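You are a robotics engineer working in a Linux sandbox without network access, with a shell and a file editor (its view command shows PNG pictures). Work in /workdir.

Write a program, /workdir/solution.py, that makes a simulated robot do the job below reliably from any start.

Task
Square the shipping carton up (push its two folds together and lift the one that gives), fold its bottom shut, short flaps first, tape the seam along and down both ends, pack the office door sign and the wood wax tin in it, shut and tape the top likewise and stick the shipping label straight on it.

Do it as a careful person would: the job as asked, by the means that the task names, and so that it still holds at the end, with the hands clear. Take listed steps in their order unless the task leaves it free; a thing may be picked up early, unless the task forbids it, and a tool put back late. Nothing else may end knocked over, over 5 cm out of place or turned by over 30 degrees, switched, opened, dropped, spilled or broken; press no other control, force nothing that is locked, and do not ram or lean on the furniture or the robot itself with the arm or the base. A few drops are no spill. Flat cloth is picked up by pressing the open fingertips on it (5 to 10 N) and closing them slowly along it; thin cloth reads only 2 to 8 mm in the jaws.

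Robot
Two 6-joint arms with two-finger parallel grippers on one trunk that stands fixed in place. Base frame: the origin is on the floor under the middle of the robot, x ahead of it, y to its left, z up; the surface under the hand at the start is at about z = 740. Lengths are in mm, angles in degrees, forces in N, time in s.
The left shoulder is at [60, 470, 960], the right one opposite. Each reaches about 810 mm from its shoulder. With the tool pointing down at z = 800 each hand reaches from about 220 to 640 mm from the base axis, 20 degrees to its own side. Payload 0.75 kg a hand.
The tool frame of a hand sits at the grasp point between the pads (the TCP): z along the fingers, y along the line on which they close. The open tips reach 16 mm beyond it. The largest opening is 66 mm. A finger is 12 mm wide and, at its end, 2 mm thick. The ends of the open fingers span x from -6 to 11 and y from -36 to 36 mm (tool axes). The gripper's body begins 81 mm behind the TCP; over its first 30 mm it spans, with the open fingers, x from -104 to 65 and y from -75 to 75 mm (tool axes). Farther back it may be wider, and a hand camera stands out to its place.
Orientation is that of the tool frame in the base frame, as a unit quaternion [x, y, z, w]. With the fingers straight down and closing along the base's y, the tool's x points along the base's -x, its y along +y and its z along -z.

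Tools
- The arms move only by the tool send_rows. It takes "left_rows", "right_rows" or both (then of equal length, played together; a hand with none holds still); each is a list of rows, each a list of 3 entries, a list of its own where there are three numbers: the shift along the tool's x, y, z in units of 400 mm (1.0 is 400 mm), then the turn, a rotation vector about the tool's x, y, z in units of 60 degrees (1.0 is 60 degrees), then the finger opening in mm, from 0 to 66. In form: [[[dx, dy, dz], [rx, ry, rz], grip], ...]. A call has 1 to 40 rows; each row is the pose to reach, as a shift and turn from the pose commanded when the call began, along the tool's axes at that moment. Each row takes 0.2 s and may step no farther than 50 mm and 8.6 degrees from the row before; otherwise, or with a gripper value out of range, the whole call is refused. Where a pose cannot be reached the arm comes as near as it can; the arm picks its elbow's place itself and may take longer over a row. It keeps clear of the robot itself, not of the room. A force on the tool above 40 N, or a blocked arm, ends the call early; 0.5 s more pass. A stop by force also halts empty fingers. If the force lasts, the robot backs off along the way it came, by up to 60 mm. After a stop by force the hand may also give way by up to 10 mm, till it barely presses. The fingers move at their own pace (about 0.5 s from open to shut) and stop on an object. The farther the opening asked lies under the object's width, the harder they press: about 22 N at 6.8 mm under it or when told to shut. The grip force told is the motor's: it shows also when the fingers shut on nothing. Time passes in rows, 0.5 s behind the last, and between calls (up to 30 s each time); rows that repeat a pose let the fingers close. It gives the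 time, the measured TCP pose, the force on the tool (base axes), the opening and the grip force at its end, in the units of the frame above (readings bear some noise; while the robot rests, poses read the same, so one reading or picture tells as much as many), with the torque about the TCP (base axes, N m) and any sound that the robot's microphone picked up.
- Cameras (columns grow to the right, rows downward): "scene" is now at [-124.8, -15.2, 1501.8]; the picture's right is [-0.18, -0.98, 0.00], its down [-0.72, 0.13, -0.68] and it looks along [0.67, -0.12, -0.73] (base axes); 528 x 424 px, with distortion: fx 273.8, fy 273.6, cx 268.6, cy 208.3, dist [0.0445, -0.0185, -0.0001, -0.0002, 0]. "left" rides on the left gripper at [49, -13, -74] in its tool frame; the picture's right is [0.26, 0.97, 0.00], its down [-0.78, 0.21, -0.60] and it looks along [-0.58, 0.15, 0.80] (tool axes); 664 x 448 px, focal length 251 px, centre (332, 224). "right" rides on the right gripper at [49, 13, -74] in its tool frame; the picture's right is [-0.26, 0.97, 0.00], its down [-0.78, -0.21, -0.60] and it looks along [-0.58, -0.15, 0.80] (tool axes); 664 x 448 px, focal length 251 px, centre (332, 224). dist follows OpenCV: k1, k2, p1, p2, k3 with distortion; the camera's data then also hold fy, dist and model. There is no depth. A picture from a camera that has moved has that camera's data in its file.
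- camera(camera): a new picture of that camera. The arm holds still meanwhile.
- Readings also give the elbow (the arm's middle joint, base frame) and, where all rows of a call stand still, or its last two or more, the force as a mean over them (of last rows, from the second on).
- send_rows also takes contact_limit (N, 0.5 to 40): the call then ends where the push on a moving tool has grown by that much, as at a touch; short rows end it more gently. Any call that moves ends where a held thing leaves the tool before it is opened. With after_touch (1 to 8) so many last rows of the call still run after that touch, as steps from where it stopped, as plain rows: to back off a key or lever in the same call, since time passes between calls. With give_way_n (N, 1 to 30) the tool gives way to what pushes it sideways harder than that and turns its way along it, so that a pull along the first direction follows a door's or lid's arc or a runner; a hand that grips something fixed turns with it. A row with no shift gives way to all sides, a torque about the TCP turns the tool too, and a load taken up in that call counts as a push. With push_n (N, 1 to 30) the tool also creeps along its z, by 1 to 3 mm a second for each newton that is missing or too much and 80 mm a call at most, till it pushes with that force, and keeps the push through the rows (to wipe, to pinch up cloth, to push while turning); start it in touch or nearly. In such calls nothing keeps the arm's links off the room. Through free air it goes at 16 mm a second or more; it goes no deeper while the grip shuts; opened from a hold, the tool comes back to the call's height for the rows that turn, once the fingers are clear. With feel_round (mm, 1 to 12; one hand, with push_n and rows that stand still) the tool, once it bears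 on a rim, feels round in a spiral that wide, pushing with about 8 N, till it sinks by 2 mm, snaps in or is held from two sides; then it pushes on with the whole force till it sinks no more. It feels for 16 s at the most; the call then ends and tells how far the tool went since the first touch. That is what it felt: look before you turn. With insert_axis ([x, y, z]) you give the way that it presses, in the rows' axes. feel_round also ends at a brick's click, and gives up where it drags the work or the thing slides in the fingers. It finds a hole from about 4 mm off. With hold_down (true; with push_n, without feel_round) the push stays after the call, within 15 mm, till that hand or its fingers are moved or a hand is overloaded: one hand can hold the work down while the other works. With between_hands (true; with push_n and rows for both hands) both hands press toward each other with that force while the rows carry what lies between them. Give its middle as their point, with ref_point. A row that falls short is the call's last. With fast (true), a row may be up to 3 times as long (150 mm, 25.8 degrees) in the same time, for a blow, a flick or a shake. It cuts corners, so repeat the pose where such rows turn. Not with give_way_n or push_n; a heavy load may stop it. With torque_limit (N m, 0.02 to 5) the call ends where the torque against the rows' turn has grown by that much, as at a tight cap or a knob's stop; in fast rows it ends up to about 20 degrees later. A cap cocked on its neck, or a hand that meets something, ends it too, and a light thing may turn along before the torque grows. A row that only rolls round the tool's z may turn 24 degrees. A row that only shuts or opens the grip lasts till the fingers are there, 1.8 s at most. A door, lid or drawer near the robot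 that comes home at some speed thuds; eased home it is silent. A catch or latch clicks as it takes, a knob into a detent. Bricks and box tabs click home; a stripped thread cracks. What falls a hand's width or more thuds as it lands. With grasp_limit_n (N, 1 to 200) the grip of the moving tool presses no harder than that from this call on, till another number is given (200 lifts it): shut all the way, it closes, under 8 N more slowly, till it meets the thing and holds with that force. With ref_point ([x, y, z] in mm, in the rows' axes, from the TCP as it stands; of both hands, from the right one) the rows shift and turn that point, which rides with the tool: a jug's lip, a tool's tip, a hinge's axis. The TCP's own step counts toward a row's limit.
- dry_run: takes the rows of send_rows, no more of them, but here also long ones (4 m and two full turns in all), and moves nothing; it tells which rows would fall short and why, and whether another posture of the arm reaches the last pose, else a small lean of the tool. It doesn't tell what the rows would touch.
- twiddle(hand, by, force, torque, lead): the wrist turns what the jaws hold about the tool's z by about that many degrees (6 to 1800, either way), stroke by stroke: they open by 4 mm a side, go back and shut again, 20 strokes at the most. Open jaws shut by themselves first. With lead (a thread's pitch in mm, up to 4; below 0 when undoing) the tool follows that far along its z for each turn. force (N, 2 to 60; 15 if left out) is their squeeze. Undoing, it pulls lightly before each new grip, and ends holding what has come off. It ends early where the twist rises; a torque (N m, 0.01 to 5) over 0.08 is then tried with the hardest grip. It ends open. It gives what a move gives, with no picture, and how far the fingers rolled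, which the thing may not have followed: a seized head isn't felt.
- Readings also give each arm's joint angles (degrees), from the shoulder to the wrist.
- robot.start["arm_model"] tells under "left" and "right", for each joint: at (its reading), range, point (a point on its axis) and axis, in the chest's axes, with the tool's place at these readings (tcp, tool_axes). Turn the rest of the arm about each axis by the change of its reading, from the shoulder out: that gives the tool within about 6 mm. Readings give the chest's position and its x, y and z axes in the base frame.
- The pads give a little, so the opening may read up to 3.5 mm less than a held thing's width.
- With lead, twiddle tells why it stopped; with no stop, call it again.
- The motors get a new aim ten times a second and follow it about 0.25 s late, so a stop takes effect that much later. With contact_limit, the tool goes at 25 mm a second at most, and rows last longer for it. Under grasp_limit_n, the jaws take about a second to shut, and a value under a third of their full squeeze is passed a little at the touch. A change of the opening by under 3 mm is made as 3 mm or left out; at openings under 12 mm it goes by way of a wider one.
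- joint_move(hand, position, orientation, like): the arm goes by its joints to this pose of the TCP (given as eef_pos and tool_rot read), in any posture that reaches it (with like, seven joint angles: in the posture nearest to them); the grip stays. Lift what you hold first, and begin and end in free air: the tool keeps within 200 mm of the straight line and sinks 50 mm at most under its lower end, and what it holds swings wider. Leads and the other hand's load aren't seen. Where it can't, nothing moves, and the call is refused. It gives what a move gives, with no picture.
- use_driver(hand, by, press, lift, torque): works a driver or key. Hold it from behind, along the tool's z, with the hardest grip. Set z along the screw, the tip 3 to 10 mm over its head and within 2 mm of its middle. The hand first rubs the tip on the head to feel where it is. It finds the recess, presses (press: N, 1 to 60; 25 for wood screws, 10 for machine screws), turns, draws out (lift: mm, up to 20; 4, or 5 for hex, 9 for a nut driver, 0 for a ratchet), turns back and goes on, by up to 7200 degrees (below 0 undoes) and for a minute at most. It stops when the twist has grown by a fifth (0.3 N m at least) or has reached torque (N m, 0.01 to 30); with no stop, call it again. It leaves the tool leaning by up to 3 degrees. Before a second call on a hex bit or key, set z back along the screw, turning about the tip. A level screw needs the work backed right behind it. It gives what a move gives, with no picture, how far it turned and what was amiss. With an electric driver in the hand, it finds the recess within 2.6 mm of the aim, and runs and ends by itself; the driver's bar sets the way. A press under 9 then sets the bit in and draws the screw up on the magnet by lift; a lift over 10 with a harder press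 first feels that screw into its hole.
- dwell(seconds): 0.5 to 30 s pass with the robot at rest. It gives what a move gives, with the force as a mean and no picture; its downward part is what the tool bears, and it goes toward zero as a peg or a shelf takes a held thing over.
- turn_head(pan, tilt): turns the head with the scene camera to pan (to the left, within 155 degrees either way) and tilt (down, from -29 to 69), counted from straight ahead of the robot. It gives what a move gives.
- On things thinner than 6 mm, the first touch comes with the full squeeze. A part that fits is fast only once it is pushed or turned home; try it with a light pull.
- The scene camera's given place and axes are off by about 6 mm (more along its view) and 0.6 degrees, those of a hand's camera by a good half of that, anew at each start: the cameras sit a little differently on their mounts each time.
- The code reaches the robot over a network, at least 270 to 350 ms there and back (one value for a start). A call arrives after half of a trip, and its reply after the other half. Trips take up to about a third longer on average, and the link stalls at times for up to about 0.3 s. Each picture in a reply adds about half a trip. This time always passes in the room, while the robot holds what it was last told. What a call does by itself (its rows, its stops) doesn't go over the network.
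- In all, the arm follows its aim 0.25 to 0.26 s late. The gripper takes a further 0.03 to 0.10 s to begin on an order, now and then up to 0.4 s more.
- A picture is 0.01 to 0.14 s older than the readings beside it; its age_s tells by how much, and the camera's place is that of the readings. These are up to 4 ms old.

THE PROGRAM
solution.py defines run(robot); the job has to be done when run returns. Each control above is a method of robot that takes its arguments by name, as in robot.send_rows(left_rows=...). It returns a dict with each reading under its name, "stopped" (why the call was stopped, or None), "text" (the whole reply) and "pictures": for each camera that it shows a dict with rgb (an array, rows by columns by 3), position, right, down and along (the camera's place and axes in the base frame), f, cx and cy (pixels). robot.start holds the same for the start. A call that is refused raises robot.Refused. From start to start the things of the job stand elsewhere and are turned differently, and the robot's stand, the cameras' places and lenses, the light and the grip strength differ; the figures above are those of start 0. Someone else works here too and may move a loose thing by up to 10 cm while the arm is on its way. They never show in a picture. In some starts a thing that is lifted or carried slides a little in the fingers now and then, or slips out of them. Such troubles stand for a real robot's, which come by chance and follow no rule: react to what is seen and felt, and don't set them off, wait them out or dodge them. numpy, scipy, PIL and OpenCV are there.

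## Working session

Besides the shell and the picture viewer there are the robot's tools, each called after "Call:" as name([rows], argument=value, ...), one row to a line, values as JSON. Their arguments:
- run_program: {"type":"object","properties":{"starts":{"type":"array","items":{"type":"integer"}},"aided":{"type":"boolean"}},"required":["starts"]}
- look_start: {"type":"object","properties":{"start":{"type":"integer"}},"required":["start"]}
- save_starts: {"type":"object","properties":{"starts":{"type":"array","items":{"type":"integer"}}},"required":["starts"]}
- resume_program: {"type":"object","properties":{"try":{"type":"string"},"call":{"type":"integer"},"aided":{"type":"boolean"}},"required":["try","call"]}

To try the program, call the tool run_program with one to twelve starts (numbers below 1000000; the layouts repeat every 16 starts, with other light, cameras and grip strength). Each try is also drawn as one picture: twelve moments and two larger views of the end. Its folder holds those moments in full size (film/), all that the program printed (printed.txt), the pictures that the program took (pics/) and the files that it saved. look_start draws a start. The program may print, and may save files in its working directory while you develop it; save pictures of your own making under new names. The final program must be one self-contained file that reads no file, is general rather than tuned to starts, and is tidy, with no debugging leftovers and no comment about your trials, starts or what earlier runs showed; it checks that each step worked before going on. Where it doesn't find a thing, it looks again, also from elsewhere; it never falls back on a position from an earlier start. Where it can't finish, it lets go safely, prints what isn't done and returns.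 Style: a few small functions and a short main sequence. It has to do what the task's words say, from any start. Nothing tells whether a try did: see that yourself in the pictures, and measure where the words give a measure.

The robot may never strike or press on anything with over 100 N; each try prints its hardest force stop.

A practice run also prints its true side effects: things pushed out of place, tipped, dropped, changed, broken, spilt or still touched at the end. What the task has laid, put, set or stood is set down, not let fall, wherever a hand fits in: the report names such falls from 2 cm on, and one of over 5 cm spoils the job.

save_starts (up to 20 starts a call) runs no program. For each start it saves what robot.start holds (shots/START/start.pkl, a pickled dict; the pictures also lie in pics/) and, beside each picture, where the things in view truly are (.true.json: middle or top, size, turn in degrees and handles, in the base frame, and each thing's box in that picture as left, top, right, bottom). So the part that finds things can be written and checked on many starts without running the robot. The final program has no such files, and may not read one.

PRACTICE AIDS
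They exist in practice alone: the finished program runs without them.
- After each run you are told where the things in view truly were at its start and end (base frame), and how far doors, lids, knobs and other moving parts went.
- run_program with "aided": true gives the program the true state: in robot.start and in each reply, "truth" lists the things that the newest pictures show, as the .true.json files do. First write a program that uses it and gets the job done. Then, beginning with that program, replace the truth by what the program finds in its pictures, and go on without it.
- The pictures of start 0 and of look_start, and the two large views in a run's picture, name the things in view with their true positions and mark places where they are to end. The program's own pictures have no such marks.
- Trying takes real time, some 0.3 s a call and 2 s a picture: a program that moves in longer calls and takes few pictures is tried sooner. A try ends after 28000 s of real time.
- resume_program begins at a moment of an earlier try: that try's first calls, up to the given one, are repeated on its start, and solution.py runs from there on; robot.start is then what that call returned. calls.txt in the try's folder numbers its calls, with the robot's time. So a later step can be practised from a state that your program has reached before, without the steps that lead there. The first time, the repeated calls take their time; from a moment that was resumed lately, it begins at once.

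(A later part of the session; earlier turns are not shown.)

```bash
cd /workdir; cat dev/job.py
```

```text
# ---------------------------------------------------------------- the sign and the tin

def grasp_place(bench, thing, place):
    """The thing's place, turned the way the left hand best takes it."""
    away = heading(place.o - SHOULDER['left'])
    if thing is bench.sign:
        return Pose(*place.o[:2], away + wrap(place.yaw - away, 180))
    return max((Pose(*place.o[:2], away + turn) for turn in range(-75, 76, 15)), key=lambda p: min(grasp_ease(p), 10) / 2
               + min(p.gap(bench.obstacles(thing), -15, 15, -45, 45), 15) - abs(p.yaw - away) / 30)


def pick_up(bot, bench, thing):
    def grasp(place, back, z):
        place = grasp_place(bench, thing, place)
        return reaching('left', place(-back, 0, z), grasp_axes(place), 66, 0)

    place = thing.place = grasp_place(bench, thing, bench.close_in(thing, lambda place: grasp(place, 35, 125)))
    thing.axes = rot(Z, -place.yaw) @ grasp(place, 0, 21)[1]
    bot.move(left=thing.carried(place, 34))
    bot.settle('left')
    bot.move(left=thing.carried(place, 0), step=10)
    thing.take(bot)
    bot.move(left=thing.carried(place, 60), step=15)


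def set_down(bot, thing, place):
    bot.move(left=thing.carried(place, 24), step=20)
    bot.settle('left', tolerance=3, tries=1)
    bot.move(left=thing.carried(place, -3), step=6)
    thing.let_go(bot, 66)
    thing.place = place
    bot.move(left=thing.carried(place, 105))


def make_room(bot, bench):
    """Moves the sign and the tin aside, out of the room that the work on the carton takes."""
    for thing in sorted((bench.sign, bench.tin), key=lambda thing: -bench.find(thing).o[1]):
        if thing.outline()[:, 1].min() < 245:
            spot = bench.free_spot(thing)
            pick_up(bot, bench, thing)
            way = np.linspace(thing.place.o, spot.o, 12)
            height = 60 if bench.label.place.gap(way, *bench.label.bounds) > 90 else 120
            bot.move(left=[thing.carried(thing.place, height), thing.carried(spot, height)], step=25)
            set_down(bot, thing, spot)
            check(bench.find(thing).near(spot, 30, 91), 'the %s is not where it was put' % thing.name)


def pack(bot, bench, thing, side):
    """Sets a thing down in the carton, on that side of its middle line."""
    box = bench.carton((upright, SPREAD))
    place = thing.sight(bench.view, thing.region, 290, thing.turns)
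    if (not place or box.gap([place.o], -110, 110, -75, 75) < 0) and bench.holds(thing):
        return
    bench.find(thing)
    pick_up(bot, bench, thing)

    def at(v, z, tilt):
        return box(3, v * side, z), rot(box.u, tilt * side) @ rot(Z, box.yaw) @ thing.axes

    bot.move(left=thing.carried(thing.place, 225))
    bench.hover(left=at(0, 140, 0))
    bot.move(left=at(0, 20, 0))
    bot.settle('left', tolerance=3, tries=2)
    bot.move(left=[at(14, -15, 8), at(31, -45, 16), at(31, -77, 16)], step=7, turn=3)
    check(box.local(bot.left.pose[0])[2] < -58, 'the %s does not go down into the carton' % thing.name)
    thing.let_go(bot, thing.width + 9)
    bot.move(left=[at(24, -35, 16), at(0, 20, 0), at(0, 140, 0)], step=12, turn=4)
    thing.place = None
    check(bench.holds(thing), 'the %s is not in the carton' % thing.name)


# ---------------------------------------------------------------- opening the carton

def opening_axes(flat):
    return {hand: rot(flat.v, 33 * MIRROR[hand]) @ frame(-Z, -flat.u) for hand in HANDS}


def opening_room(flat, things, edge):
    """The least clearance that opening the carton has where it lies."""
    axes = opening_axes(flat)
    reach = [spare_reach(h, flat(u, -25, z) - TIP * axes[h][:, 2], axes[h])
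             for h, u, z in (('left', -128, 0), ('right', 284, 0), ('right', -20, 75))]
    return min(flat.gap(things, -215, 260, -127, 127), flat.gap(things, -260, -128, -90, 80),
               flat.gap(things, 260, 410, -100, 0), min(flat(-215, -127)[0], flat(260, -127)[0]) - PLATE + 15,
               min(flat(-140, -35)[0], flat(290, -35)[0]) - edge - 5, flat(-40)[1] + 175, *reach)


def opening_place(flat, things, edge):
    """A place near the flat carton's own with room to open it."""
    def merit(place):
        sweep = flat.toward(place, .5).gap(things, -110, 260, -127, 127)
        return min(opening_room(place, things, edge), 35) + min(sweep, 0) - norm(place(75) - flat(75)) / 40 \
            - abs(place.yaw - flat.yaw) / 8

    return max((Pose(x, y, yaw) for x in range(310, int(edge) + 140, 10) for y in range(-260, 30, 10)
                for yaw in range(-105, -69, 5)), key=merit)


def drag(bot, bench, goal):
    """Slides the flat carton under the open fingertips. It only turns on the way, so a short way takes a detour."""
    flat = bench.box
    detour = X * np.clip(2 * abs(goal.yaw - flat.yaw) - norm(goal(75) - flat(75)) / 2, 0, 40)
    places = [flat.toward(goal, t) for t in np.linspace(0, 1, 9)]
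    points = [place(75) + detour * (1 - abs(k - 4) / 4) for k, place in enumerate(places)]

    def at(k, z, pull=0):
        force = unit(points[k] - points[k - 1] + Z) * pull
        return reaching('right', points[k] + Z * z, frame(-Z, -places[k].u), 66, force=force)

    bench.hover(right=at(0, 110))
    bot.move(right=at(0, 35), step=15)
    bot.settle('right', tolerance=3, tries=2)
    bot.move(right=at(0, 16), step=10)
    bot.move(right=(None,), hold=7, push_n=19)
    bot.move(right=[at(k, 16, 9) for k in range(1, 9)] + [at(8, 16)], step=12, turn=3, hold=2, push_n=19)
    bot.move(right=[at(8, 30), at(8, 90)], step=15)
    bench.box = goal


def press_down(bot, hand, force, path):
    """Follows a path while the hand bears down with that force."""
    bot.push_on(**{hand: path}, step=5, hold=1, push_n=force, insert_axis=list(bot.arms[hand].sent[1].T @ -Z))


def square_up(bot, bench):
    """Pushes the folds together, lifts the right one and bends the tube past square, since it springs back.

    With its rear finger on the table, the right hand meets the fold between its two layers, where it gives best.
    """
    flat, right = bench.box, bot.right
    u, axes = flat.u, opening_axes(flat)

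    def stop(at, z, lean=0):
        return reaching('left', flat(at, -25, z), rot(flat.v, -lean) @ axes['left'], 0)

    def fold(tip, push=0):
        return reaching('right', tip, axes['right'], 14, force=-u * push)

    def arc(angles, push, radius=150):
        return [fold(hinge + u * (radius * cos(a) - 4) + Z * radius * sin(a), push) for a in angles]

    bench.hover(left=stop(-126, 90), right=fold(flat(282, -25, 90)))
    bot.move(left=stop(-126, 20), right=fold(flat(282, -25, 24)))
    bot.settle(*HANDS, tolerance=2.5, tries=2)
    press_down(bot, 'left', 5, [stop(-126, 2)] * 5 + [stop(-108, 2)])
    press_down(bot, 'right', 3, [fold(flat(282, -25, 6))] * 5 + [fold(flat(264, -25, 6), push) for push in (0, 18)])
    hinge = V(*(right.tip - u * 150)[:2], TABLE + 4)
    bot.push_on(right=arc([12], 17), step=3)
    bot.push_on(right=arc([15], 15) + arc([20], 13) + arc([25], 10), step=6)
    bot.push_on(left=stop(-110, 5, 12), right=arc((35, 45, 55, 65), 6), step=8)
    bot.push_on(right=arc((75, 82, 89), 2, 148), step=6)
    press_down(bot, 'right', 12, [(None,)] * 6)
    bot.push_on(left=[stop(-130, 14, 12), stop(-180, 70, 12), stop(-310, 230, 12)], step=12)
    bot.push_on(right=arc(range(93, 130, 3), 2, 147), step=8, hold=8)
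    bot.push_on(right=arc(range(120, 84, -5), 0), step=10)
    bot.push_on(right=(right.aim[0] - right.aim[1][:, 2] * 40, None, 24), step=6)
    bot.push_on(right=(right.aim[0] + Z * 60,))


def stand_up(bot, bench):
    """Pinches the upper long flap at the near end and lets the carton hang from it, that end up."""
    shift, rise = 75 * cos(bench.state[0]), 75 * sin(bench.state[0])
    tube, goal = Pose(*bench.box(shift)[:2], bench.box.yaw), bench.site

    def path(flip, spin):
        def at(t, up=0, back=0, grip=0):
            axes = rot(Z, tube.yaw + spin * t) @ rot(X, -90 * min(1, t / .65))
            centre = tube.toward(goal, t)(0, 0, np.interp(t, (0, .2, .55, .8, 1), (rise + 2, 150, 172, 150, 140)))
            p = centre + axes @ (V(shift, -50, rise) + rot(X, -np.interp(t, (0, .1), (8, 15))) @ V(0, -66, 0))
            z = axes @ rot(X, -np.interp(t, (0, .2), (25, 15))) @ Y
            return p + Z * up - z * back, frame(z, np.cross(axes[:, 0], z) * flip), grip

        return [at(0, 70, 70, 60), at(0, -4, 50, 60), at(0, -4, 0, 60), at(0, 4)] + [at(t / 15) for t in range(1, 16)]

    turn = wrap(goal.yaw - tube.yaw, 180)
    ways = [(hand, path(flip, turn + more)) for hand in HANDS for flip in (1, -1) for more in (0, -180, 180)]
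    ways.sort(key=lambda option: -ease(*option))
    hand, way = next((option for option in ways[:4] if bot.can_follow(*option)), ways[0])
    arm = bot.arms[hand]
    bench.hover(**{hand: way[0]})
    bot.move(**{hand: way[1]})
    bot.settle(hand, tolerance=3, tries=2)
    bot.move(**{hand: way[2]}, step=12)
    bot.move(**{hand: way[3]}, hold=3)
    check(arm.width > 1.5, 'the flap was missed')
    bot.move(**{hand: way[4:]}, step=20, turn=5)
    p, R = arm.aim
    plumb = rot(np.cross(R[:, 2], -Z), 12) @ R
    bot.move(**{hand: (p - Z * (14 - arm.miss()[2]) + (R - plumb)[:, 2] * 66, plumb)}, step=4, turn=2)
    bot.grip(**{hand: 40})
    bot.rise(hand, 70)
    bench.box = goal


def erect(bot, bench):
    """Opens the flat carton and stands it on its top flaps."""
    for patience in range(8):
        flat = bench.carton(*LYING, *ERECT)
        if bench.shape is inverted:
            return
        if bench.state[0] > 30:
            stand_up(bot, bench)
            continue
        things = bench.obstacles()
        goal, room = opening_place(flat, things, bench.edge), opening_room(flat, things, bench.edge)
        if room < min(15, opening_room(goal, things, bench.edge) - 14) - 5 * patience:
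            drag(bot, bench, goal)
        else:
            square_up(bot, bench)
    raise Trouble('the carton does not stand up')


# ---------------------------------------------------------------- moving the carton

def carry(bot, bench, goal, bends=()):
    """Takes the open carton to the goal by its short flaps, and there shears it through these angles."""
    box, shear, goal = bench.box, bench.state[0], goal.at(bench.box.o[2])

    def at(hand, flip, place, angle, z, grip=0):
        wall = bearing(place.yaw + angle) * MIRROR[hand]
        return reaching(hand, place(111 * MIRROR[hand], 0, z) - wall * 45, frame(-Z, np.cross(wall, Z) * flip), grip, 0)

    lifted = [(box.toward(goal, t), shear + (90 - shear) * t, 60) for t in (0, .25, .5, .75, 1)]
    lifted += [(goal, angle, 57) for angle in bends]
    flips = {h: max((1, -1), key=lambda flip: ease(h, [at(h, flip, *s) for s in lifted])) for h in HANDS}

    def both(*station):
        return {h: at(h, flips[h], *station) for h in HANDS}

    bench.hover(**both(box, shear, 120, 56))
    bot.move(**both(box, shear, 46, 56))
    bot.settle(*HANDS, tolerance=4, tries=1)
    bot.grip(left=0, right=0, hold=3)
    check(min(bot.left.width, bot.right.width) > 1.5, 'a short flap was missed')
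    bot.move(**together(*[both(*station) for station in lifted]), step=10, turn=4)
    bot.move(**both(goal, 90, 42), step=5)
    bot.grip(left=40, right=40)
    bot.move(**both(goal, 90, 125, 40))
    bench.box = goal


def swivel(bot, bench, goal):
    """Slides and turns the standing carton on the table, with the open fingers astride two opposite corners."""
    def at(place, gap):
        out = bearing(place.yaw - 45)
        return {h: reaching(h, place(114 * m, -79 * m) + out * m * (gap - 28),
                            frame(-out * m * cos(72) - Z * sin(72), np.cross(out, Z) * m), 66) for h, m in MIRROR.items()}

    start = bench.box.raised(-72 if bench.shape is inverted and bench.state[1] > 75 else -12)
    goal = goal.at(start.o[2])
    bench.hover(**at(start.raised(140), 45))
    bot.move(**at(start.raised(5), 30))
    bot.settle(*HANDS, tolerance=4, tries=2)
    bot.move(**together(*[at(start.toward(goal, t / 6), -1) for t in range(7)]), step=8, turn=3)
    bot.move(**together(at(goal, 35), at(goal.raised(140), 55)), step=15)
    bench.box = goal


def bring(bot, bench, goal, shape, *states):
    """Gets the standing carton, in one of these states, square and to the goal. Gives the middle of its top."""
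    for tolerance in 22, 25, 30, 35:
        box = bench.carton(*[(shape, state) for state in states])
        square, tube = bench.state[0] > 80, shape is inverted and max(bench.state[2::2]) < 30
        if square and box.near(goal, tolerance, 13 if tube else tolerance / 3):
            return box
        if tube:
            carry(bot, bench, goal, () if square else [*range(100, 161, 10), *[160] * 12, *range(150, 89, -10)])
        else:
            swivel(bot, bench, goal)
    raise Trouble('the carton does not stand square in its place')


def make_square(bot, bench):
    bring(bot, bench, bench.site.turned(8), inverted, SKEW, OPEN)


def clamp(place, roll, lean, gap, squeeze=0):
    """Both hands' poses with the open fingertips at the carton's end walls, rolled about its length."""
    poses = {}
    for hand in HANDS:
        out, y = place.u * MIRROR[hand], rot(place.u, roll) @ place.v * MIRROR[hand]
        z, tip = -out * cos(lean) - Z * sin(lean), place.o + out * (114 + gap)
        R = frame(z - y * (y @ z), y)
        poses[hand] = *loaded(hand, tip - TIP * R[:, 2], R, (-out * squeeze, tip)), 66
    return poses


def roll_over(bot, bench, goal):
    """Takes the carton between both hands and sets it on its taped bottom. The tips only hold square to a wall."""
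    start, high, goal = bench.box.raised(-70), goal.at(TABLE + 175), goal.at(TABLE + 70)
    bench.hover(**clamp(start.raised(90), -25, 20, 60))
    bot.move(**clamp(start.raised(8), -25, 7, 20))
    bot.settle(*HANDS, tolerance=3, tries=2)
    bot.move(**together(clamp(start, -25, 7, 0), clamp(start, -25, 7, 0, 11)), step=6, hold=1)
    bot.move(**together(clamp(start.raised(40), -25, 7, 0, 11), clamp(high, -25, 7, 0, 11)), step=15, turn=4)
    bot.move(**together(*[clamp(high, roll, 7, 0, 11) for roll in range(-15, 156, 10)]), turn=5)
    bot.move(**clamp(goal.raised(25), 155, 7, 0, 11), step=15)
    bot.move(**clamp(goal.raised(-14), 155, 7, 0, 11), step=4)
    bot.move(**together(clamp(goal, 155, 7, 0), clamp(goal.raised(8), 155, 7, 25)), step=8)
    bot.move(**clamp(goal.raised(180), 155, 30, 70))


def turn_over(bot, bench):
    """Sets the carton on its taped bottom. Either way up it has the same outline, so the tape tells."""
    x = max(320, bench.edge + 70)
    goal = Pose(x, max(.7 * x - 275, bench.gun.outline()[:, 1].max() + 320), -90)
    bench.carton((inverted, SHUT))
    if bench.taped() > .5:
        bring(bot, bench, goal, inverted, SHUT)
        roll_over(bot, bench, goal)
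        bench.box = goal
        bench.carton((inverted, SHUT))
        check(bench.taped() < .5, 'the carton has not turned over')
    bench.carton((upright, OPEN))


# ---------------------------------------------------------------- the flaps
< truncated lines 320-393 >
... 6), (40, 6), (60, 6), (80, 4), (102, 1)
    bot.move(**together(*[on_long_flaps(box, a, 1, push=push) for a, push in folding]), step=7, hold=2)
    check(all(norm(box.local(arm.tip)[1:]) < 52 for arm in bot.arms.values()), 'a long flap does not go down')
    R = leaning(box, 'left', 38)
    bot.move(left=[reaching('left', box(-42, 20, 6), R), reaching('left', box(-55, 0, 6), R, 44)], step=6, hold=1)
    bot.settle('left', tolerance=3, tries=2)
    bot.move(left=reaching('left', box(-55, 0, -3), R, force=-Z * 14), step=6)
    bot.move(right=reaching('right', box(90, -30, 120), leaning(box, 'right', 38)))
    bot.rest('right')


# ---------------------------------------------------------------- the tape gun

ROLLER = V(141.5, -50.5, 0)


def gun_grip(x):
    """The tool's axes and point in the gun's frame, from the gun's pitch, three shifts, twist and roll in the jaws."""
    return turn_by((x[5], 0, x[4])).T @ rot(Y, -x[0]) @ frame(-Z, -Y), V(x[1], x[3] - 17, x[2])


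def gun_pose(origin, axes, grip):
    """The tool's pose that puts the held gun's frame there."""
    R, p = gun_grip(grip)
    return origin + axes @ p, axes @ R


def sight_grip(bot, bench):
    """Sees how the gun lies in the jaws, since it droops and may slide."""
    p, R = bot.right.pose

    def held(parts):
        return lambda x: [p + (part - gun_grip(x)[1]) @ gun_grip(x)[0] @ R.T for part in parts]

    grip, _ = bot.view('right').fit('red', held(GUN_RED), bench.grip, (12, 8, 8, 1.5, 5, 2), (60, 40, 25, 12, 6, 3))
    bench.grip, count = bot.view('scene').fit('gun', held(GUN_BODY), grip, (3, 3, 3, 3, 2, 2), (5, 3, 2, 2))
    check(count > 20, 'the tape gun is not to be seen in the hand')


def take_gun(bot, bench):
    """Takes the gun by its handle. The wrist can't follow a gun that points straight away, so the hand may go askew."""
    def at(place, z, pitch=33, twist=0):
        return *gun_pose(place(0, 0, 29 + z), rot(Z, place.yaw), (pitch, -43.4, -6, 0, twist, 0)), 60

    def comfort(place, *how):
        return min(ease('right', [at(place, z, *how) for z in range(0, 160, 20)]), 6)

    def best(merit):
        return max((0, 4, -4, 8, -8, 12, -12), key=merit)

    def over(place, z):
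        return at(place, z, 33, best(lambda twist: comfort(place, 33, twist)))

    gun = bench.gun
    bench.find(gun, bot.view('scene'))
    place = bench.close_in(gun, lambda place: over(place, 110))
    bot.move(right=over(place, 38))
    bot.settle('right')
    bot.move(right=over(place, 0), step=10)
    gun.take(bot)
    gun.home = gun.home or place.turned(best(lambda turn: comfort(place.turned(turn), 50)))
    bench.grip = V(40, -43.4, -2, 0, 0, 0)
    bot.move(right=[over(place, 60)[:2], over(place, 280)[:2]], step=15)


def return_gun(bot, bench):
    def at(z):
        return gun_pose(bench.gun.home(0, 0, 29 + z), rot(Z, bench.gun.home.yaw), bench.grip)

    bot.fly(right=at(280))
    bot.move(right=at(90), step=20)
    sight_grip(bot, bench)
    bot.move(right=at(30), step=10)
    bot.settle('right', tolerance=4, tries=2)
    press_down(bot, 'right', 4, [at(14)] * 9)
    bench.gun.let_go(bot, 60)
    bench.gun.place = bench.gun.home
    bot.rise('right', 130)


def tidy_gun(bot, bench):
    """Puts the gun back in its place, if it has come to lie elsewhere."""
    if not bench.find(bench.gun).near(bench.gun.home, 30, 12):
        take_gun(bot, bench)
        return_gun(bot, bench)
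        check(bench.find(bench.gun).near(bench.gun.home, 30, 12), 'the tape gun is out of place')


class Taper:
    """Leads the gun's roller along the carton's seam."""

    def __init__(self, bot, bench):
        self.bot, self.bench, self.bias, self.slope = bot, bench, np.zeros(3), None

    def pose(self, u, z, slope, along=0, up=0):
        """The tool's pose with the roller at (u, z), pushing with (along, up), and the gun rising at that slope."""
        box = self.bench.box
        x, y = box.u * cos(slope) - Z * sin(slope), box.u * sin(slope) + Z * cos(slope)
        axes, roller = np.column_stack([x, y, np.cross(x, y)]), box(u, 0, z)
        p, R = gun_pose(roller - axes @ ROLLER, axes, self.bench.grip)
        p, R = loaded('right', p, R, (box.u * along + Z * up, roller), (Z * 5, p + (roller - p) * .42))
        return p + box(*self.bias) - box.o, R

    def roller(self):
        (p, R), (axes, point) = self.bot.right.pose, gun_grip(self.bench.grip)
        return self.bench.box.local(p + R @ axes.T @ (ROLLER - point))

    def go(self, u, z, slope, *push, fix=(0, .7, 0), step=6, turn=3, hold=0):
        """Moves on, and takes that share of the roller's miss out of the later moves."""
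        self.slope = slope
        self.bot.push_on(right=self.pose(u, z, slope, *push), step=step, turn=turn, hold=hold)
        check(self.bench.gun.still_held(self.bot), 'the tape gun has slipped from the hand')
        self.bias -= (self.roller() - V(u, 0, z)) * V(*fix)
        return self.roller()

    def leave(self):
        """Draws the gun off the carton from wherever it has got to, which tears the tape."""
        u, _, z = self.roller()
        if self.slope and self.slope < 40:
            way = (-150, z, 28), (-175, z + 10, 40), (-170, 10, 55), (-120, 70, 70)
        else:
            way = (u + 35 * np.sign(u), z + 20, self.slope or 100), (np.clip(u + 35, -120, 150), 90, 80)
        self.bot.push_on(right=[self.pose(*station) for station in way], step=15)


def hold_aside(bot, box):
    """Moves the left hand off the seam, to hold the carton down by the far flap."""
    R, p = frame(-Z + bearing(box.yaw - 65), -bearing(box.yaw + 25)), bot.left.pose[0]
    bot.move(left=[(p + Z * 40,), (p + Z * 60 - box.u * 40 + box.v * 100,)], step=20)
    bot.fly(left=reaching('left', box(0, 62, 50), R, 0))
    bot.move(left=reaching('left', box(0, 54, 14), R))
    bot.settle('left', tolerance=3, tries=1)
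    bot.move(left=reaching('left', box(0, 54, -3), R, force=-Z * 14), step=6)


def lay_tape(bot, bench, gun):
    """Rolls the tape up the far end wall, along the seam and down the near end wall, and tears it off there.

    The gun twists in the jaws under load, so the edges are found by touch: the roller springs on where a face ends.
    """
    bot.fly(right=gun.pose(185, 60, 100))
    sight_grip(bot, bench)
    gun.go(155, -38, 135, fix=(.5, .8, .8), step=20, turn=6)
    bot.heard = ''
    gun.go(122, -38, 135, -7, fix=(0, .7, .5), hold=1)
    gun.go(122, -20, 131, -7)
    wall = gun.go(122, 0, 126, -7)[0]
    check('rip' in bot.heard, 'the tape does not take')
    for z in range(12, 45, 8):
        if gun.go(122, z, 126, -7)[0] < wall - 12:
            break
    gun.bias, top = gun.bias * V(1, 1, 0) + V(wall - 112, 0, 0), 6
    for u, slope in (80, 108), (40, 80):
        top = gun.go(u, top, slope, 0, -5)[2]
    hold_aside(bot, bench.box)
    for u, slope in (0, 75), (-45, 68), (-80, 56), (-105, 43):
        top = gun.go(u, top, slope, 0, -5)[2]
    for u in range(-118, -160, -10):
        low = gun.go(u, top, 42, 0, -5)[2]
        if low < top - 10:
            break
    gun.go(u, low - 4, 35)
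    for z in np.linspace(low - 6, -55, 3):
        gun.go(-124, z, 29, 7)


def tape_shut(bot, bench, shape):
    """Folds the long flaps of the carton's upper end shut and tapes them."""
    bring(bot, bench, bench.taping_site.turned(-4), shape, FOLDED, AJAR, SHUT)
    if bench.taped() == 1:
        return
    shut_long_flaps(bot, bench)
    bench.carton((shape, SHUT), clear=False)
    check(bench.lies_shut(), 'the long flaps are not shut')
    check(bench.box.near(bench.taping_site, 35, 12), 'the carton has slid out of the reach of the gun')
    take_gun(bot, bench)
    gun = Taper(bot, bench)
    try:
        lay_tape(bot, bench, gun)
    finally:
        gun.leave()
    bot.rise('left', 120)
    return_gun(bot, bench)
    bench.carton((shape, SHUT))
    check(bench.taped() == 1, 'the tape does not cover the seam')


# ---------------------------------------------------------------- the label

def label_grasp(label, style, back=0, up=0, pitch=20):
    """The left hand's pose at a label's near end: the fingers nearly level, askew by the style's angle, either way up."""
    askew, flip = style
    way = bearing(label.yaw + askew)
    return reaching('left', label(-43, -.47 * askew, up) - way * back, rot(label.v, pitch) @ frame(way, Z * flip))[:2]


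def take_label(bot, bench, spot):
    """Pinches the end of the label that stands out from the feeder, and peels the label off."""
    def merit(style):
        poses = [label_grasp(place, style, *how) for place in (label.place.at(FEEDER), spot) for how in ((45, 90), (0, 0))]
        return min(ease('left', poses), 12) - abs(style[0]) / 10

    def at(place, *how):
        return label_grasp(place.at(FEEDER), label.style, *how)

    label = bench.label
    bench.find(label)
    label.style = max(((askew, flip) for askew in range(-45, 46, 15) for flip in (-1, 1)), key=merit)
    place = bench.close_in(label, lambda place: (*at(place, 45, 90), 30))
    bot.move(left=at(place, 40))
    bot.settle('left')
    bot.move(left=at(place), step=8)
    bot.settle('left', tries=2)
    bot.grip(left=0, hold=3)
    label.held = True
    bot.move(left=[at(place, back, up) for back, up in ((0, 15), (5, 40), (30, 90), (30, 150))], step=6)


def label_twist(bot, bench, spot):
    """Sees the label hang from the fingers, and tells how far it has turned in them."""
    x, y, z = bot.left.tip
    seen, count = bot.view('scene').fit('paper', label_shape(z + 2, 30, (5, 94)), V(x, y, spot.yaw), (15, 15, 20), (8, 6, 4, 3, 2))
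    bench.label.held = count > 6
    check(bench.label.held, 'the label is not in the hand')
    return seen[2] - spot.yaw if abs(seen[2] - spot.yaw) > 4 else 0


def return_label(bot, bench):
    def at(*how):
        return label_grasp(bench.label.place.at(FEEDER), bench.label.style, *how)

    bot.fly(left=at(0, 130))
    bot.move(left=at(0, 4), step=8)
    bench.label.let_go(bot, 20)
    bot.move(left=[at(45, 4), at(60, 130)], step=8)


def press_label(bot, place, stations):
    """Presses the label on at these stations along it, and stays on the last."""
    def at(u, z, push=0):
        return reaching('right', place(u, 0, z), leaning(place, 'right', 10), 0, force=-Z * push)

    bot.fly(right=at(stations[0], 80))
    bot.move(right=at(stations[0], 26))
    bot.move(right=[pose for u in stations for pose in [at(u, 26)] + [at(u, 0, 5)] * 2 + [at(u, 26)]][:-1], step=8)


def lay_label(bot, bench):
    """Lays the label's far end on the carton, and holds it there while the left hand draws its finger off the glue."""
    label = bench.label
    box = bench.box if label.held else bring(bot, bench, bench.taping_site, upright, SHUT)
    spot, twist = Pose(*box(0, 33)[:2], box.yaw, box.o[2]), 0
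    if not label.held:
        take_label(bot, bench, spot)

    def held(up, pitch, back=0):
        sag = 100 - np.sqrt(100 ** 2 - min(up, 60) ** 2)
        p, R = label_grasp(Pose(*spot(sag)[:2], spot.yaw, spot.o[2]), label.style, back, up, pitch)
        return p, rot(Z, -twist) @ R

    bench.hover(left=held(130, 15))
    bot.move(left=held(75, 15))
    bot.settle('left', tolerance=3)
    twist = label_twist(bot, bench, spot)
    bot.move(left=held(75, 15))
    label.held = False
    bot.move(left=[held(45, 15), held(25, 20), held(0, 26)], step=6)
    press_label(bot, spot, (45, 20, 0))
    bot.grip(left=12)
    bot.move(left=[held(5, 26, 35), held(70, 26, 90)], step=6)
    bot.rise('right', 100)


def stick_label(bot, bench):
    bench.carton((upright, SHUT))
    if not bench.labelled():
        lay_label(bot, bench)
        bench.carton((upright, SHUT))
    place = bench.labelled()
    check(place, 'the label is not on the carton')
    press_label(bot, place, (48, 0, -25, -48))
    bot.rise('right', 100)
    bench.carton((upright, SHUT))
    place = bench.labelled()
    check(place and place.near(bench.box, 70, 5), 'the label is not straight on the carton')


# ---------------------------------------------------------------- the job

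TRIES = 4


def back_off(bot, bench, hand):
    """Lets go of the carton, and takes the hand up and out of the work."""
    arm = bot.arms[hand]
    if not any(thing.hand == hand and thing.still_held(bot) for thing in bench.things):
        bot.push_on(**{hand: (None, None, max(arm.grip, 30))}, hold=2)
    p, R = arm.pose
    out = p - R[:, 2] * 30 + Z * 20
    bot.push_on(**{hand: [(p + Z * 10, R), (out,), reaching(hand, V(*out[:2], max(out[2], 1030)), R, ahead=0)]}, step=15)


def withdraw(bot, bench, for_good):
    """Gets both hands clear, and sets down what they hold. The label stays in the hand for another try."""
    try:
        for hand in HANDS:
            back_off(bot, bench, hand)
        if bench.gun.held:
            return_gun(bot, bench)
        if bench.label.held and for_good:
            return_label(bot, bench)
        for thing in bench.sign, bench.tin:
            if thing.held:
                bot.fly(left=thing.carried(thing.place, 260))
                set_down(bot, thing, thing.place)
        bot.rest()
    except Trouble as trouble:
        print('On the way out:', trouble)


def persist(bot, bench, step, *args):
    """Tries a step a few times, each time from a fresh look. True if it worked."""
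    for attempt in range(1, TRIES + 1):
        try:
            step(bot, bench, *args)
            return True
        except Trouble as trouble:
            print('Trouble:', trouble)
            withdraw(bot, bench, attempt == TRIES)
    return False


def plan(bench):
    return [('calibrate the arms and cameras', calibrate),
            ('find the things', survey),
            ('make room', make_room),
            ('open the carton', erect),
            ('square it up', make_square),
            ('spread its long bottom flaps', spread_flaps, inverted),
            ('fold the first short bottom flap', fold_short_flap, inverted, 'right'),
            ('fold the second short bottom flap', fold_short_flap, inverted, 'left'),
            ('shut and tape the bottom', tape_shut, inverted),
            ('put the tape gun back', tidy_gun),
            ('turn the carton over', turn_over),
            ('spread its long top flaps', spread_flaps, upright),
            ('pack the door sign', pack, bench.sign, 1),
            ('pack the wax tin', pack, bench.tin, -1),
            ('fold the first short top flap', fold_short_flap, upright, 'right'),
            ('fold the second short top flap', fold_short_flap, upright, 'left'),
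            ('shut and tape the top', tape_shut, upright),
            ('put the tape gun back again', tidy_gun),
            ('stick the label on', stick_label)]


def run(robot):
    bot = Bot(robot)
    bench = Bench(bot)
    steps = plan(bench)
    while steps and persist(bot, bench, *steps[0][1:]):
        steps.pop(0)
    print('Not done: ' + ', '.join(step[0] for step in steps) if steps else 'Done.')
```

```bash
cd /workdir; sed -n 318,398p dev/job.py; cat dev/motion.py
```

```text
# ---------------------------------------------------------------- the flaps

def leaning(box, hand, lean):
    """Tool axes that lean back along the carton toward the hand's side, closing across it as far as the wrist rolls."""
    way = bearing(-38 if hand == 'left' and -62 < box.yaw < -38 else box.yaw) * MIRROR[hand]
    return frame(-Z * cos(lean) - way * sin(lean), np.cross(Z, way))


def on_long_flaps(box, angle, side, radius=58, push=0):
    """Both hands' shut fingertips on the outside (side 1) or inside (-1) of the long flaps, folded in by that angle."""
    v, z = 75 - radius * sin(angle) + 6 * side * cos(angle), radius * cos(angle) + 5 * side * sin(angle)
    lean = np.interp(v, (20, 35, 65), (42, 35, 25)) + max(z - 55, 0) / 4
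    apart = np.interp(v, (20, 35, 70), (12, 0, -12)) if side > 0 else 0
    inward, down = push * cos(min(angle, 90)) + FRICTION * (push > 0), push * sin(min(angle, 90))
    return {h: reaching(h, box(apart * MIRROR[h], -v * MIRROR[h], z - 4), leaning(box, h, lean), 0,
                        force=(box.v * MIRROR[h] * inward - Z * down) * side) for h in HANDS}


def spread_flaps(bot, bench, shape):
    """Bends the long flaps outward, so that a hand fits in between."""
    box = bench.carton((shape, OPEN), (shape, SPREAD))
    bench.hover(**on_long_flaps(box, 8, -1, 140))
    bot.move(**on_long_flaps(box, 18, -1, 55))
    bot.settle(*HANDS, tolerance=4, tries=1)
    bot.move(**together(*[on_long_flaps(box, a, -1, 55, 3) for a in (-5, -20, -32)]), step=8, hold=8)
    bot.move(**together(*[on_long_flaps(box, a, -1, r) for a, r in ((-10, 58), (5, 80), (0, 170))]), step=15)


def fold_short_flap(bot, bench, shape, hand):
    """Folds the short flap on the hand's side, the right one first, far past level, since it springs back.

    The other hand holds the carton in line with the push, or the tube would go out of square: the first time by the
    opposite short flap, the second time by a long one.
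    """
    if hand == 'right':
        box = bring(bot, bench, bench.site, shape, SKEW, SPREAD, HALF)
        other, grasp, axes, lane = 'left', box(-111, 0, 44), frame(-Z, box.u), (-3, 0)
    else:
        box = bring(bot, bench, bench.site, shape, HALF, FOLDED)
        other, grasp, axes, lane = 'right', box(70, -85, 44), rot(box.u, 10) @ leaning(box, 'right', 20), (-5, -45)
    out = MIRROR[hand]

    def hold(height, grip):
        return reaching(other, grasp - axes[:, 2] * height, axes, grip, 0)

    def at(u, share, z, lean=0, push=0):
        tip = box(u * out, np.interp(share, (0, 1), lane), z - 8)
        return reaching(hand, tip, leaning(box, hand, lean), 0, force=-box.u * out * push)

    arc = [at(112 - radius * sin(a) + 7 * cos(a), share, radius * cos(a) + 4 * sin(a), 13 - a / 8, push) for a, radius, share, push
           in ((0, 58, 1, 2), (30, 58, 1, 4), (50, 56, .8, 3), (70, 52, .4, 1), (88, 46, 0, 0))]
    bench.hover(**{hand: at(146, 1, 130, 12), other: hold(85, 48)})
    bot.move(**{hand: at(146, 1, 62, 12), other: hold(0, 48)})
    bot.settle(*HANDS, tolerance=4, tries=2)
    bot.grip(**{other: 0}, hold=3)
    check(bot.arms[other].width > 1.5, 'a flap was missed')
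    bot.move(**{hand: arc + [at(72, 0, -10), at(76, 0, -32), at(83, 0, -48, -3, -4)]}, step=8)
    bot.call('dwell', seconds=9)
    depth = -box.local(bot.arms[hand].tip)[2]
    P_('   depth', depth)
    bot.move(**{hand: [at(78, 0, -30), at(80, 0, 60), at(100, 0, 140, 12)]}, step=20)
    bot.grip(**{other: 40})
    bot.move(**{other: hold(100, 40)})
    check(depth > 38, 'the short flap does not go down')
    bench.carton((shape, HALF), (shape, FOLDED))
    check(bench.lies_folded(hand), 'the short flap has sprung back')


def shut_long_flaps(bot, bench):
    """Folds both long flaps down and leaves the left hand pressing on both, astride the seam."""
    box = bench.box
    bench.hover(**on_long_flaps(box, -20, 1, 135))
    bot.move(**together(on_long_flaps(box, -35, 1, 105), on_long_flaps(box, -46, 1, 70)))
    bot.settle(*HANDS, tolerance=5)
    folding = (-20, 2), (0, 4), (20, 6), (40, 6), (60, 6), (80, 4), (102, 1)
    bot.move(**together(*[on_long_flaps(box, a, 1, push=push) for a, push in folding]), step=7, hold=2)
    check(all(norm(box.local(arm.tip)[1:]) < 52 for arm in bot.arms.values()), 'a long flap does not go down')
    R = leaning(box, 'left', 38)
    bot.move(left=[reaching('left', box(-42, 20, 6), R), reaching('left', box(-55, 0, 6), R, 44)], step=6, hold=1)
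    bot.settle('left', tolerance=3, tries=2)


# ---------------------------------------------------------------- motion

REST = {'left': (V(240, 430, 1070), rot(Y, -20) @ frame(-Z, Y)), 'right': (V(230, -490, 1070), rot(Y, -20) @ frame(-Z, Y))}


class Arm:
    """One arm. Poses are true ones: the calibrated errors are taken out on the way to the motors."""

    def __init__(self, hand, reading):
        self.hand = hand
        self.offsets, self.base, self.trim = np.zeros(6), np.zeros(3), np.zeros(6)
        self.read(reading)
        self.adopt(self.raw)
        self.lost = True
        self.grip = float(np.clip(self.width, 0, 66))

    def read(self, reading):
        def get(name):
            return reading[self.hand + '_' + name]

        self.raw = V(*get('eef_pos')), Rotation.from_quat(get('tool_rot')).as_matrix()
        self.q = np.delete(V(*get('joint angles')), 2)
        self.force, self.width = V(*get('force')), get('width')

    @property
    def pose(self):
        p, R = forward(self.hand, self.q + self.offsets)
        return p + self.base, R

    @property
    def tip(self):
        p, R = self.pose
        return p + TIP * R[:, 2]

    def shifted(self, p, R, sign):
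        """The pose with the joint offsets added or taken off. The wrist's fades out where its way is uncertain."""
        q = inverse(self.hand, p, R, 1 if self.q[4] > 0 else -1)
        return forward(self.hand, q + sign * self.offsets * V(1, 1, 1, 1, min(1, abs(q[4]) / 15), 1))

    def command(self, p, R):
        return self.shifted(p + self.trim[:3] - self.base, turn_by(self.trim[3:]) @ R, -1)

    def adopt(self, sent):
        """Takes note of a commanded pose that the robot has set by itself."""
        p, R = self.shifted(*sent, 1)
        self.sent, self.aim = sent, (p + self.base - self.trim[:3], turn_by(-self.trim[3:]) @ R)

    def miss(self):
        p, R = self.pose
        return np.r_[self.aim[0] - p, turn_of(self.aim[1] @ R.T)]

    def arc(self, p, R, grip=None):
        """Waypoints of a move on which the tool's point goes straight, and its axes turn as the joints find easiest."""
        q0, q1 = inverse(self.hand, *self.aim, 1), inverse(self.hand, p, R, 1)
        steps = np.linspace(0, 1, int(np.abs(q1 - q0).max() / 6) + 2)[1:]
        bowed = [forward(self.hand, q0 + (q1 - q0) * t) for t in steps]
        straight = [(self.aim[0] + (p - self.aim[0]) * t, axes) for t, (_, axes) in zip(steps, bowed)]
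        if ease(self.hand, [self.aim] + straight) < min(5, ease(self.hand, [self.aim]) - 2, ease(self.hand, [(p, R)]) - 2):
            straight = [(V(*b[:2], max(b[2], s[2])), axes) for (b, axes), (s, _) in zip(bowed, straight)]
        return [(*pose, grip) for pose in straight]


def between(a, b, t):
    return a[0] + (b[0] - a[0]) * t, a[1] @ turn_by(turn_of(a[1].T @ b[1]) * t)


def paced(start, poses):
    """The start and the poses, none of them farther from the one before than a row may step."""
    path = [start]
    for pose in poses:
        steps = max(norm(pose[0] - path[-1][0]) / 49, norm(turn_of(path[-1][1].T @ pose[1])) / 7.8)
        path.append(pose if steps < 1 else between(path[-1], pose, 1 / steps))
    return path


def row(base, pose, grip):
    return [list(base[1].T @ (pose[0] - base[0]) / 400), list(turn_of(base[1].T @ pose[1]) / 60), float(grip)]


def together(*stations):
    return {hand: [station[hand] for station in stations] for hand in HANDS}


class Bot:
    def __init__(self, robot):
        self.robot, self.heard = robot, ''
        self.arms = {hand: Arm(hand, robot.start) for hand in HANDS}
        self.left, self.right = self.arms.values()
        self.errors = {'scene': np.zeros(6), 'left': np.zeros(15), 'right': np.zeros(15)}
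        self.gains = {}

    def call(self, name, **args):
        try:
            reply = getattr(self.robot, name)(**args)
        except self.robot.Refused as refusal:
            raise Trouble(str(refusal)) from None
        if 'left_eef_pos' in reply:
            for arm in self.arms.values():
                arm.read(reply)
        if reply.get('stopped'):
            for arm in self.arms.values():
                if arm.hand + '_rows' not in args:
                    arm.adopt(arm.raw)
                arm.lost = True
        self.heard += reply['text'].partition('heard:')[2].partition('\n')[0]
        return reply

    def view(self, name):
        picture = self.call('camera', camera=name)['pictures'][name]
        view = View(picture, name, self.arms[name].q if name in HANDS else None, self.errors[name], self.gains.get(name))
        self.gains[name] = view.gains
        return view

    def correct(self, errors):
        self.errors = errors
        for hand, arm in self.arms.items():
            arm.offsets, arm.base = errors[hand][6:12], errors[hand][12:]
            arm.adopt(arm.sent)

    def sample(self, paths, step, turn):
        """Cuts waypoints (place[, axes[, opening]]; None keeps one) into rows that the hands play together."""
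        now = {h: (*self.arms[h].aim, self.arms[h].grip) for h in paths}
        dense = {h: [] for h in paths}
        for k in range(max(map(len, paths.values()))):
            goal = {}
            for h, path in paths.items():
                given = (*path[min(k, len(path) - 1)], None, None)
                goal[h] = tuple(old if new is None else new for old, new in zip(now[h], given))
            n = max(max(norm(goal[h][0] - now[h][0]) / step, norm(turn_of(now[h][1].T @ goal[h][1])) / turn)
                    for h in paths)
            n = max(1, int(np.ceil(n)))
            for h in paths:
                dense[h] += [(*between(now[h], goal[h], i / n), goal[h][2]) for i in range(1, n + 1)]
            now = goal
        return dense

    def play(self, dense, options):
        """Sends one call's rows, and tells why it was stopped, if it was."""
        sent = {h: paced(self.arms[h].sent, [self.arms[h].command(p, R) for p, R, _ in d]) for h, d in dense.items()}
        rows = {h + '_rows': [row(s[0], pose, w[2]) for pose, w in zip(s[1:], dense[h])] for h, s in sent.items()}
        reply = self.call('send_rows', **rows, **options)
        stopped = reply['stopped'] or 'a pose is out of reach' * ('out of reach' in reply['text'])
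        for h, s in sent.items():
            arm = self.arms[h]
            arm.grip, arm.lost = dense[h][-1][2], arm.lost or bool(stopped) or 'push_n' in options
            if 'as far along' in stopped:
                k = int(stopped.split('row ')[1].split()[0])
                line = s[k][0] - s[k - 1][0]
                arm.adopt(between(s[k - 1], s[k], (arm.raw[0] - s[k - 1][0]) @ line / max(line @ line, 1e-6)))
            elif stopped:
                arm.adopt(arm.raw)
            else:
                arm.sent, arm.aim = s[-1], dense[h][-1][:2]
        return stopped

    def push_on(self, step=30, turn=6.5, hold=0, **args):
        """Moves the named hands through their waypoints till something stops them, and tells what did."""
        paths = {h: args.pop(h) for h in HANDS if h in args}
        dense = self.sample({h: p if isinstance(p, list) else [p] for h, p in paths.items()}, step, turn)
        dense = {h: d + d[-1:] * hold for h, d in dense.items()}
        stopped = ''
        while not stopped and next(iter(dense.values())):
            n = min(40, len(next(iter(dense.values()))))
            for h, d in dense.items():
                n = min([n] + [k for k in range(1, n) if norm(turn_of(self.arms[h].aim[1].T @ d[k][1])) > 100])
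            stopped = self.play({h: d[:n] for h, d in dense.items()}, args)
            dense = {h: d[n:] for h, d in dense.items()}
        return stopped

    def move(self, **args):
        stopped = self.push_on(**args)
        check(not stopped, stopped)

    def can_follow(self, hand, path):
        """Whether the arm can fly to these waypoints and go through them without meeting the robot's body."""
        arm = self.arms[hand]
        rows = [row(arm.sent, arm.command(p, R), arm.grip) for p, R, *_ in (arm.arc(*path[0])[::2] + path)[-40:]]
        return 'short by' not in self.call('dry_run', **{hand + '_rows': rows})['text']

    def grip(self, hold=2, **openings):
        self.move(hold=hold, **{h: (None, None, opening) for h, opening in openings.items()})

    def rise(self, hand, by):
        p, R = self.arms[hand].aim
        self.move(**{hand: reaching(hand, p + Z * by, R, ahead=0)})

    def fly(self, **goals):
        """Moves through free air."""
        for h in goals:
            if self.arms[h].lost or self.arms[h].q[4] < 0:
                self.resync(h)
            self.arms[h].trim = np.zeros(6)
            self.arms[h].adopt(self.arms[h].sent)
        self.move(step=38, **{h: self.arms[h].arc(*goal) for h, goal in goals.items()})

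    def rest(self, *hands):
        away = [h for h in hands or HANDS if self.arms[h].lost or norm(self.arms[h].aim[0] - REST[h][0]) > 1]
        if away:
            self.fly(**{h: REST[h] for h in away})

    def settle(self, *hands, tolerance=1.5, tries=3):
        """Takes out the sag and lag of the soft joints."""
        most = V(9, 9, 9, 3, 3, 3)
        for _ in range(tries):
            off = [h for h in hands if norm(self.arms[h].miss() * V(1, 1, 1, 1.5, 1.5, 1.5)) > tolerance]
            if not off:
                return
            for h in off:
                self.arms[h].trim += np.clip(self.arms[h].miss() * V(1, 1, 1, .7, .7, .7), -most, most)
            self.move(**{h: self.arms[h].aim for h in off})

    def resync(self, hand):
        """Makes the commanded pose a known one again, with the wrist bent down."""
        arm = self.arms[hand]
        q = np.clip(inverse(hand, *arm.raw, 1), LOW + 1, HIGH - 1)
        p, R = forward(hand, q)
        try:
            self.call('joint_move', hand=hand, position=list(p), like=list(np.insert(q, 2, 0)),
                      orientation=list(Rotation.from_matrix(R).as_quat()))
        except Trouble:
            return
        arm.trim, arm.lost = np.zeros(6), False
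        arm.adopt((p, R))
```

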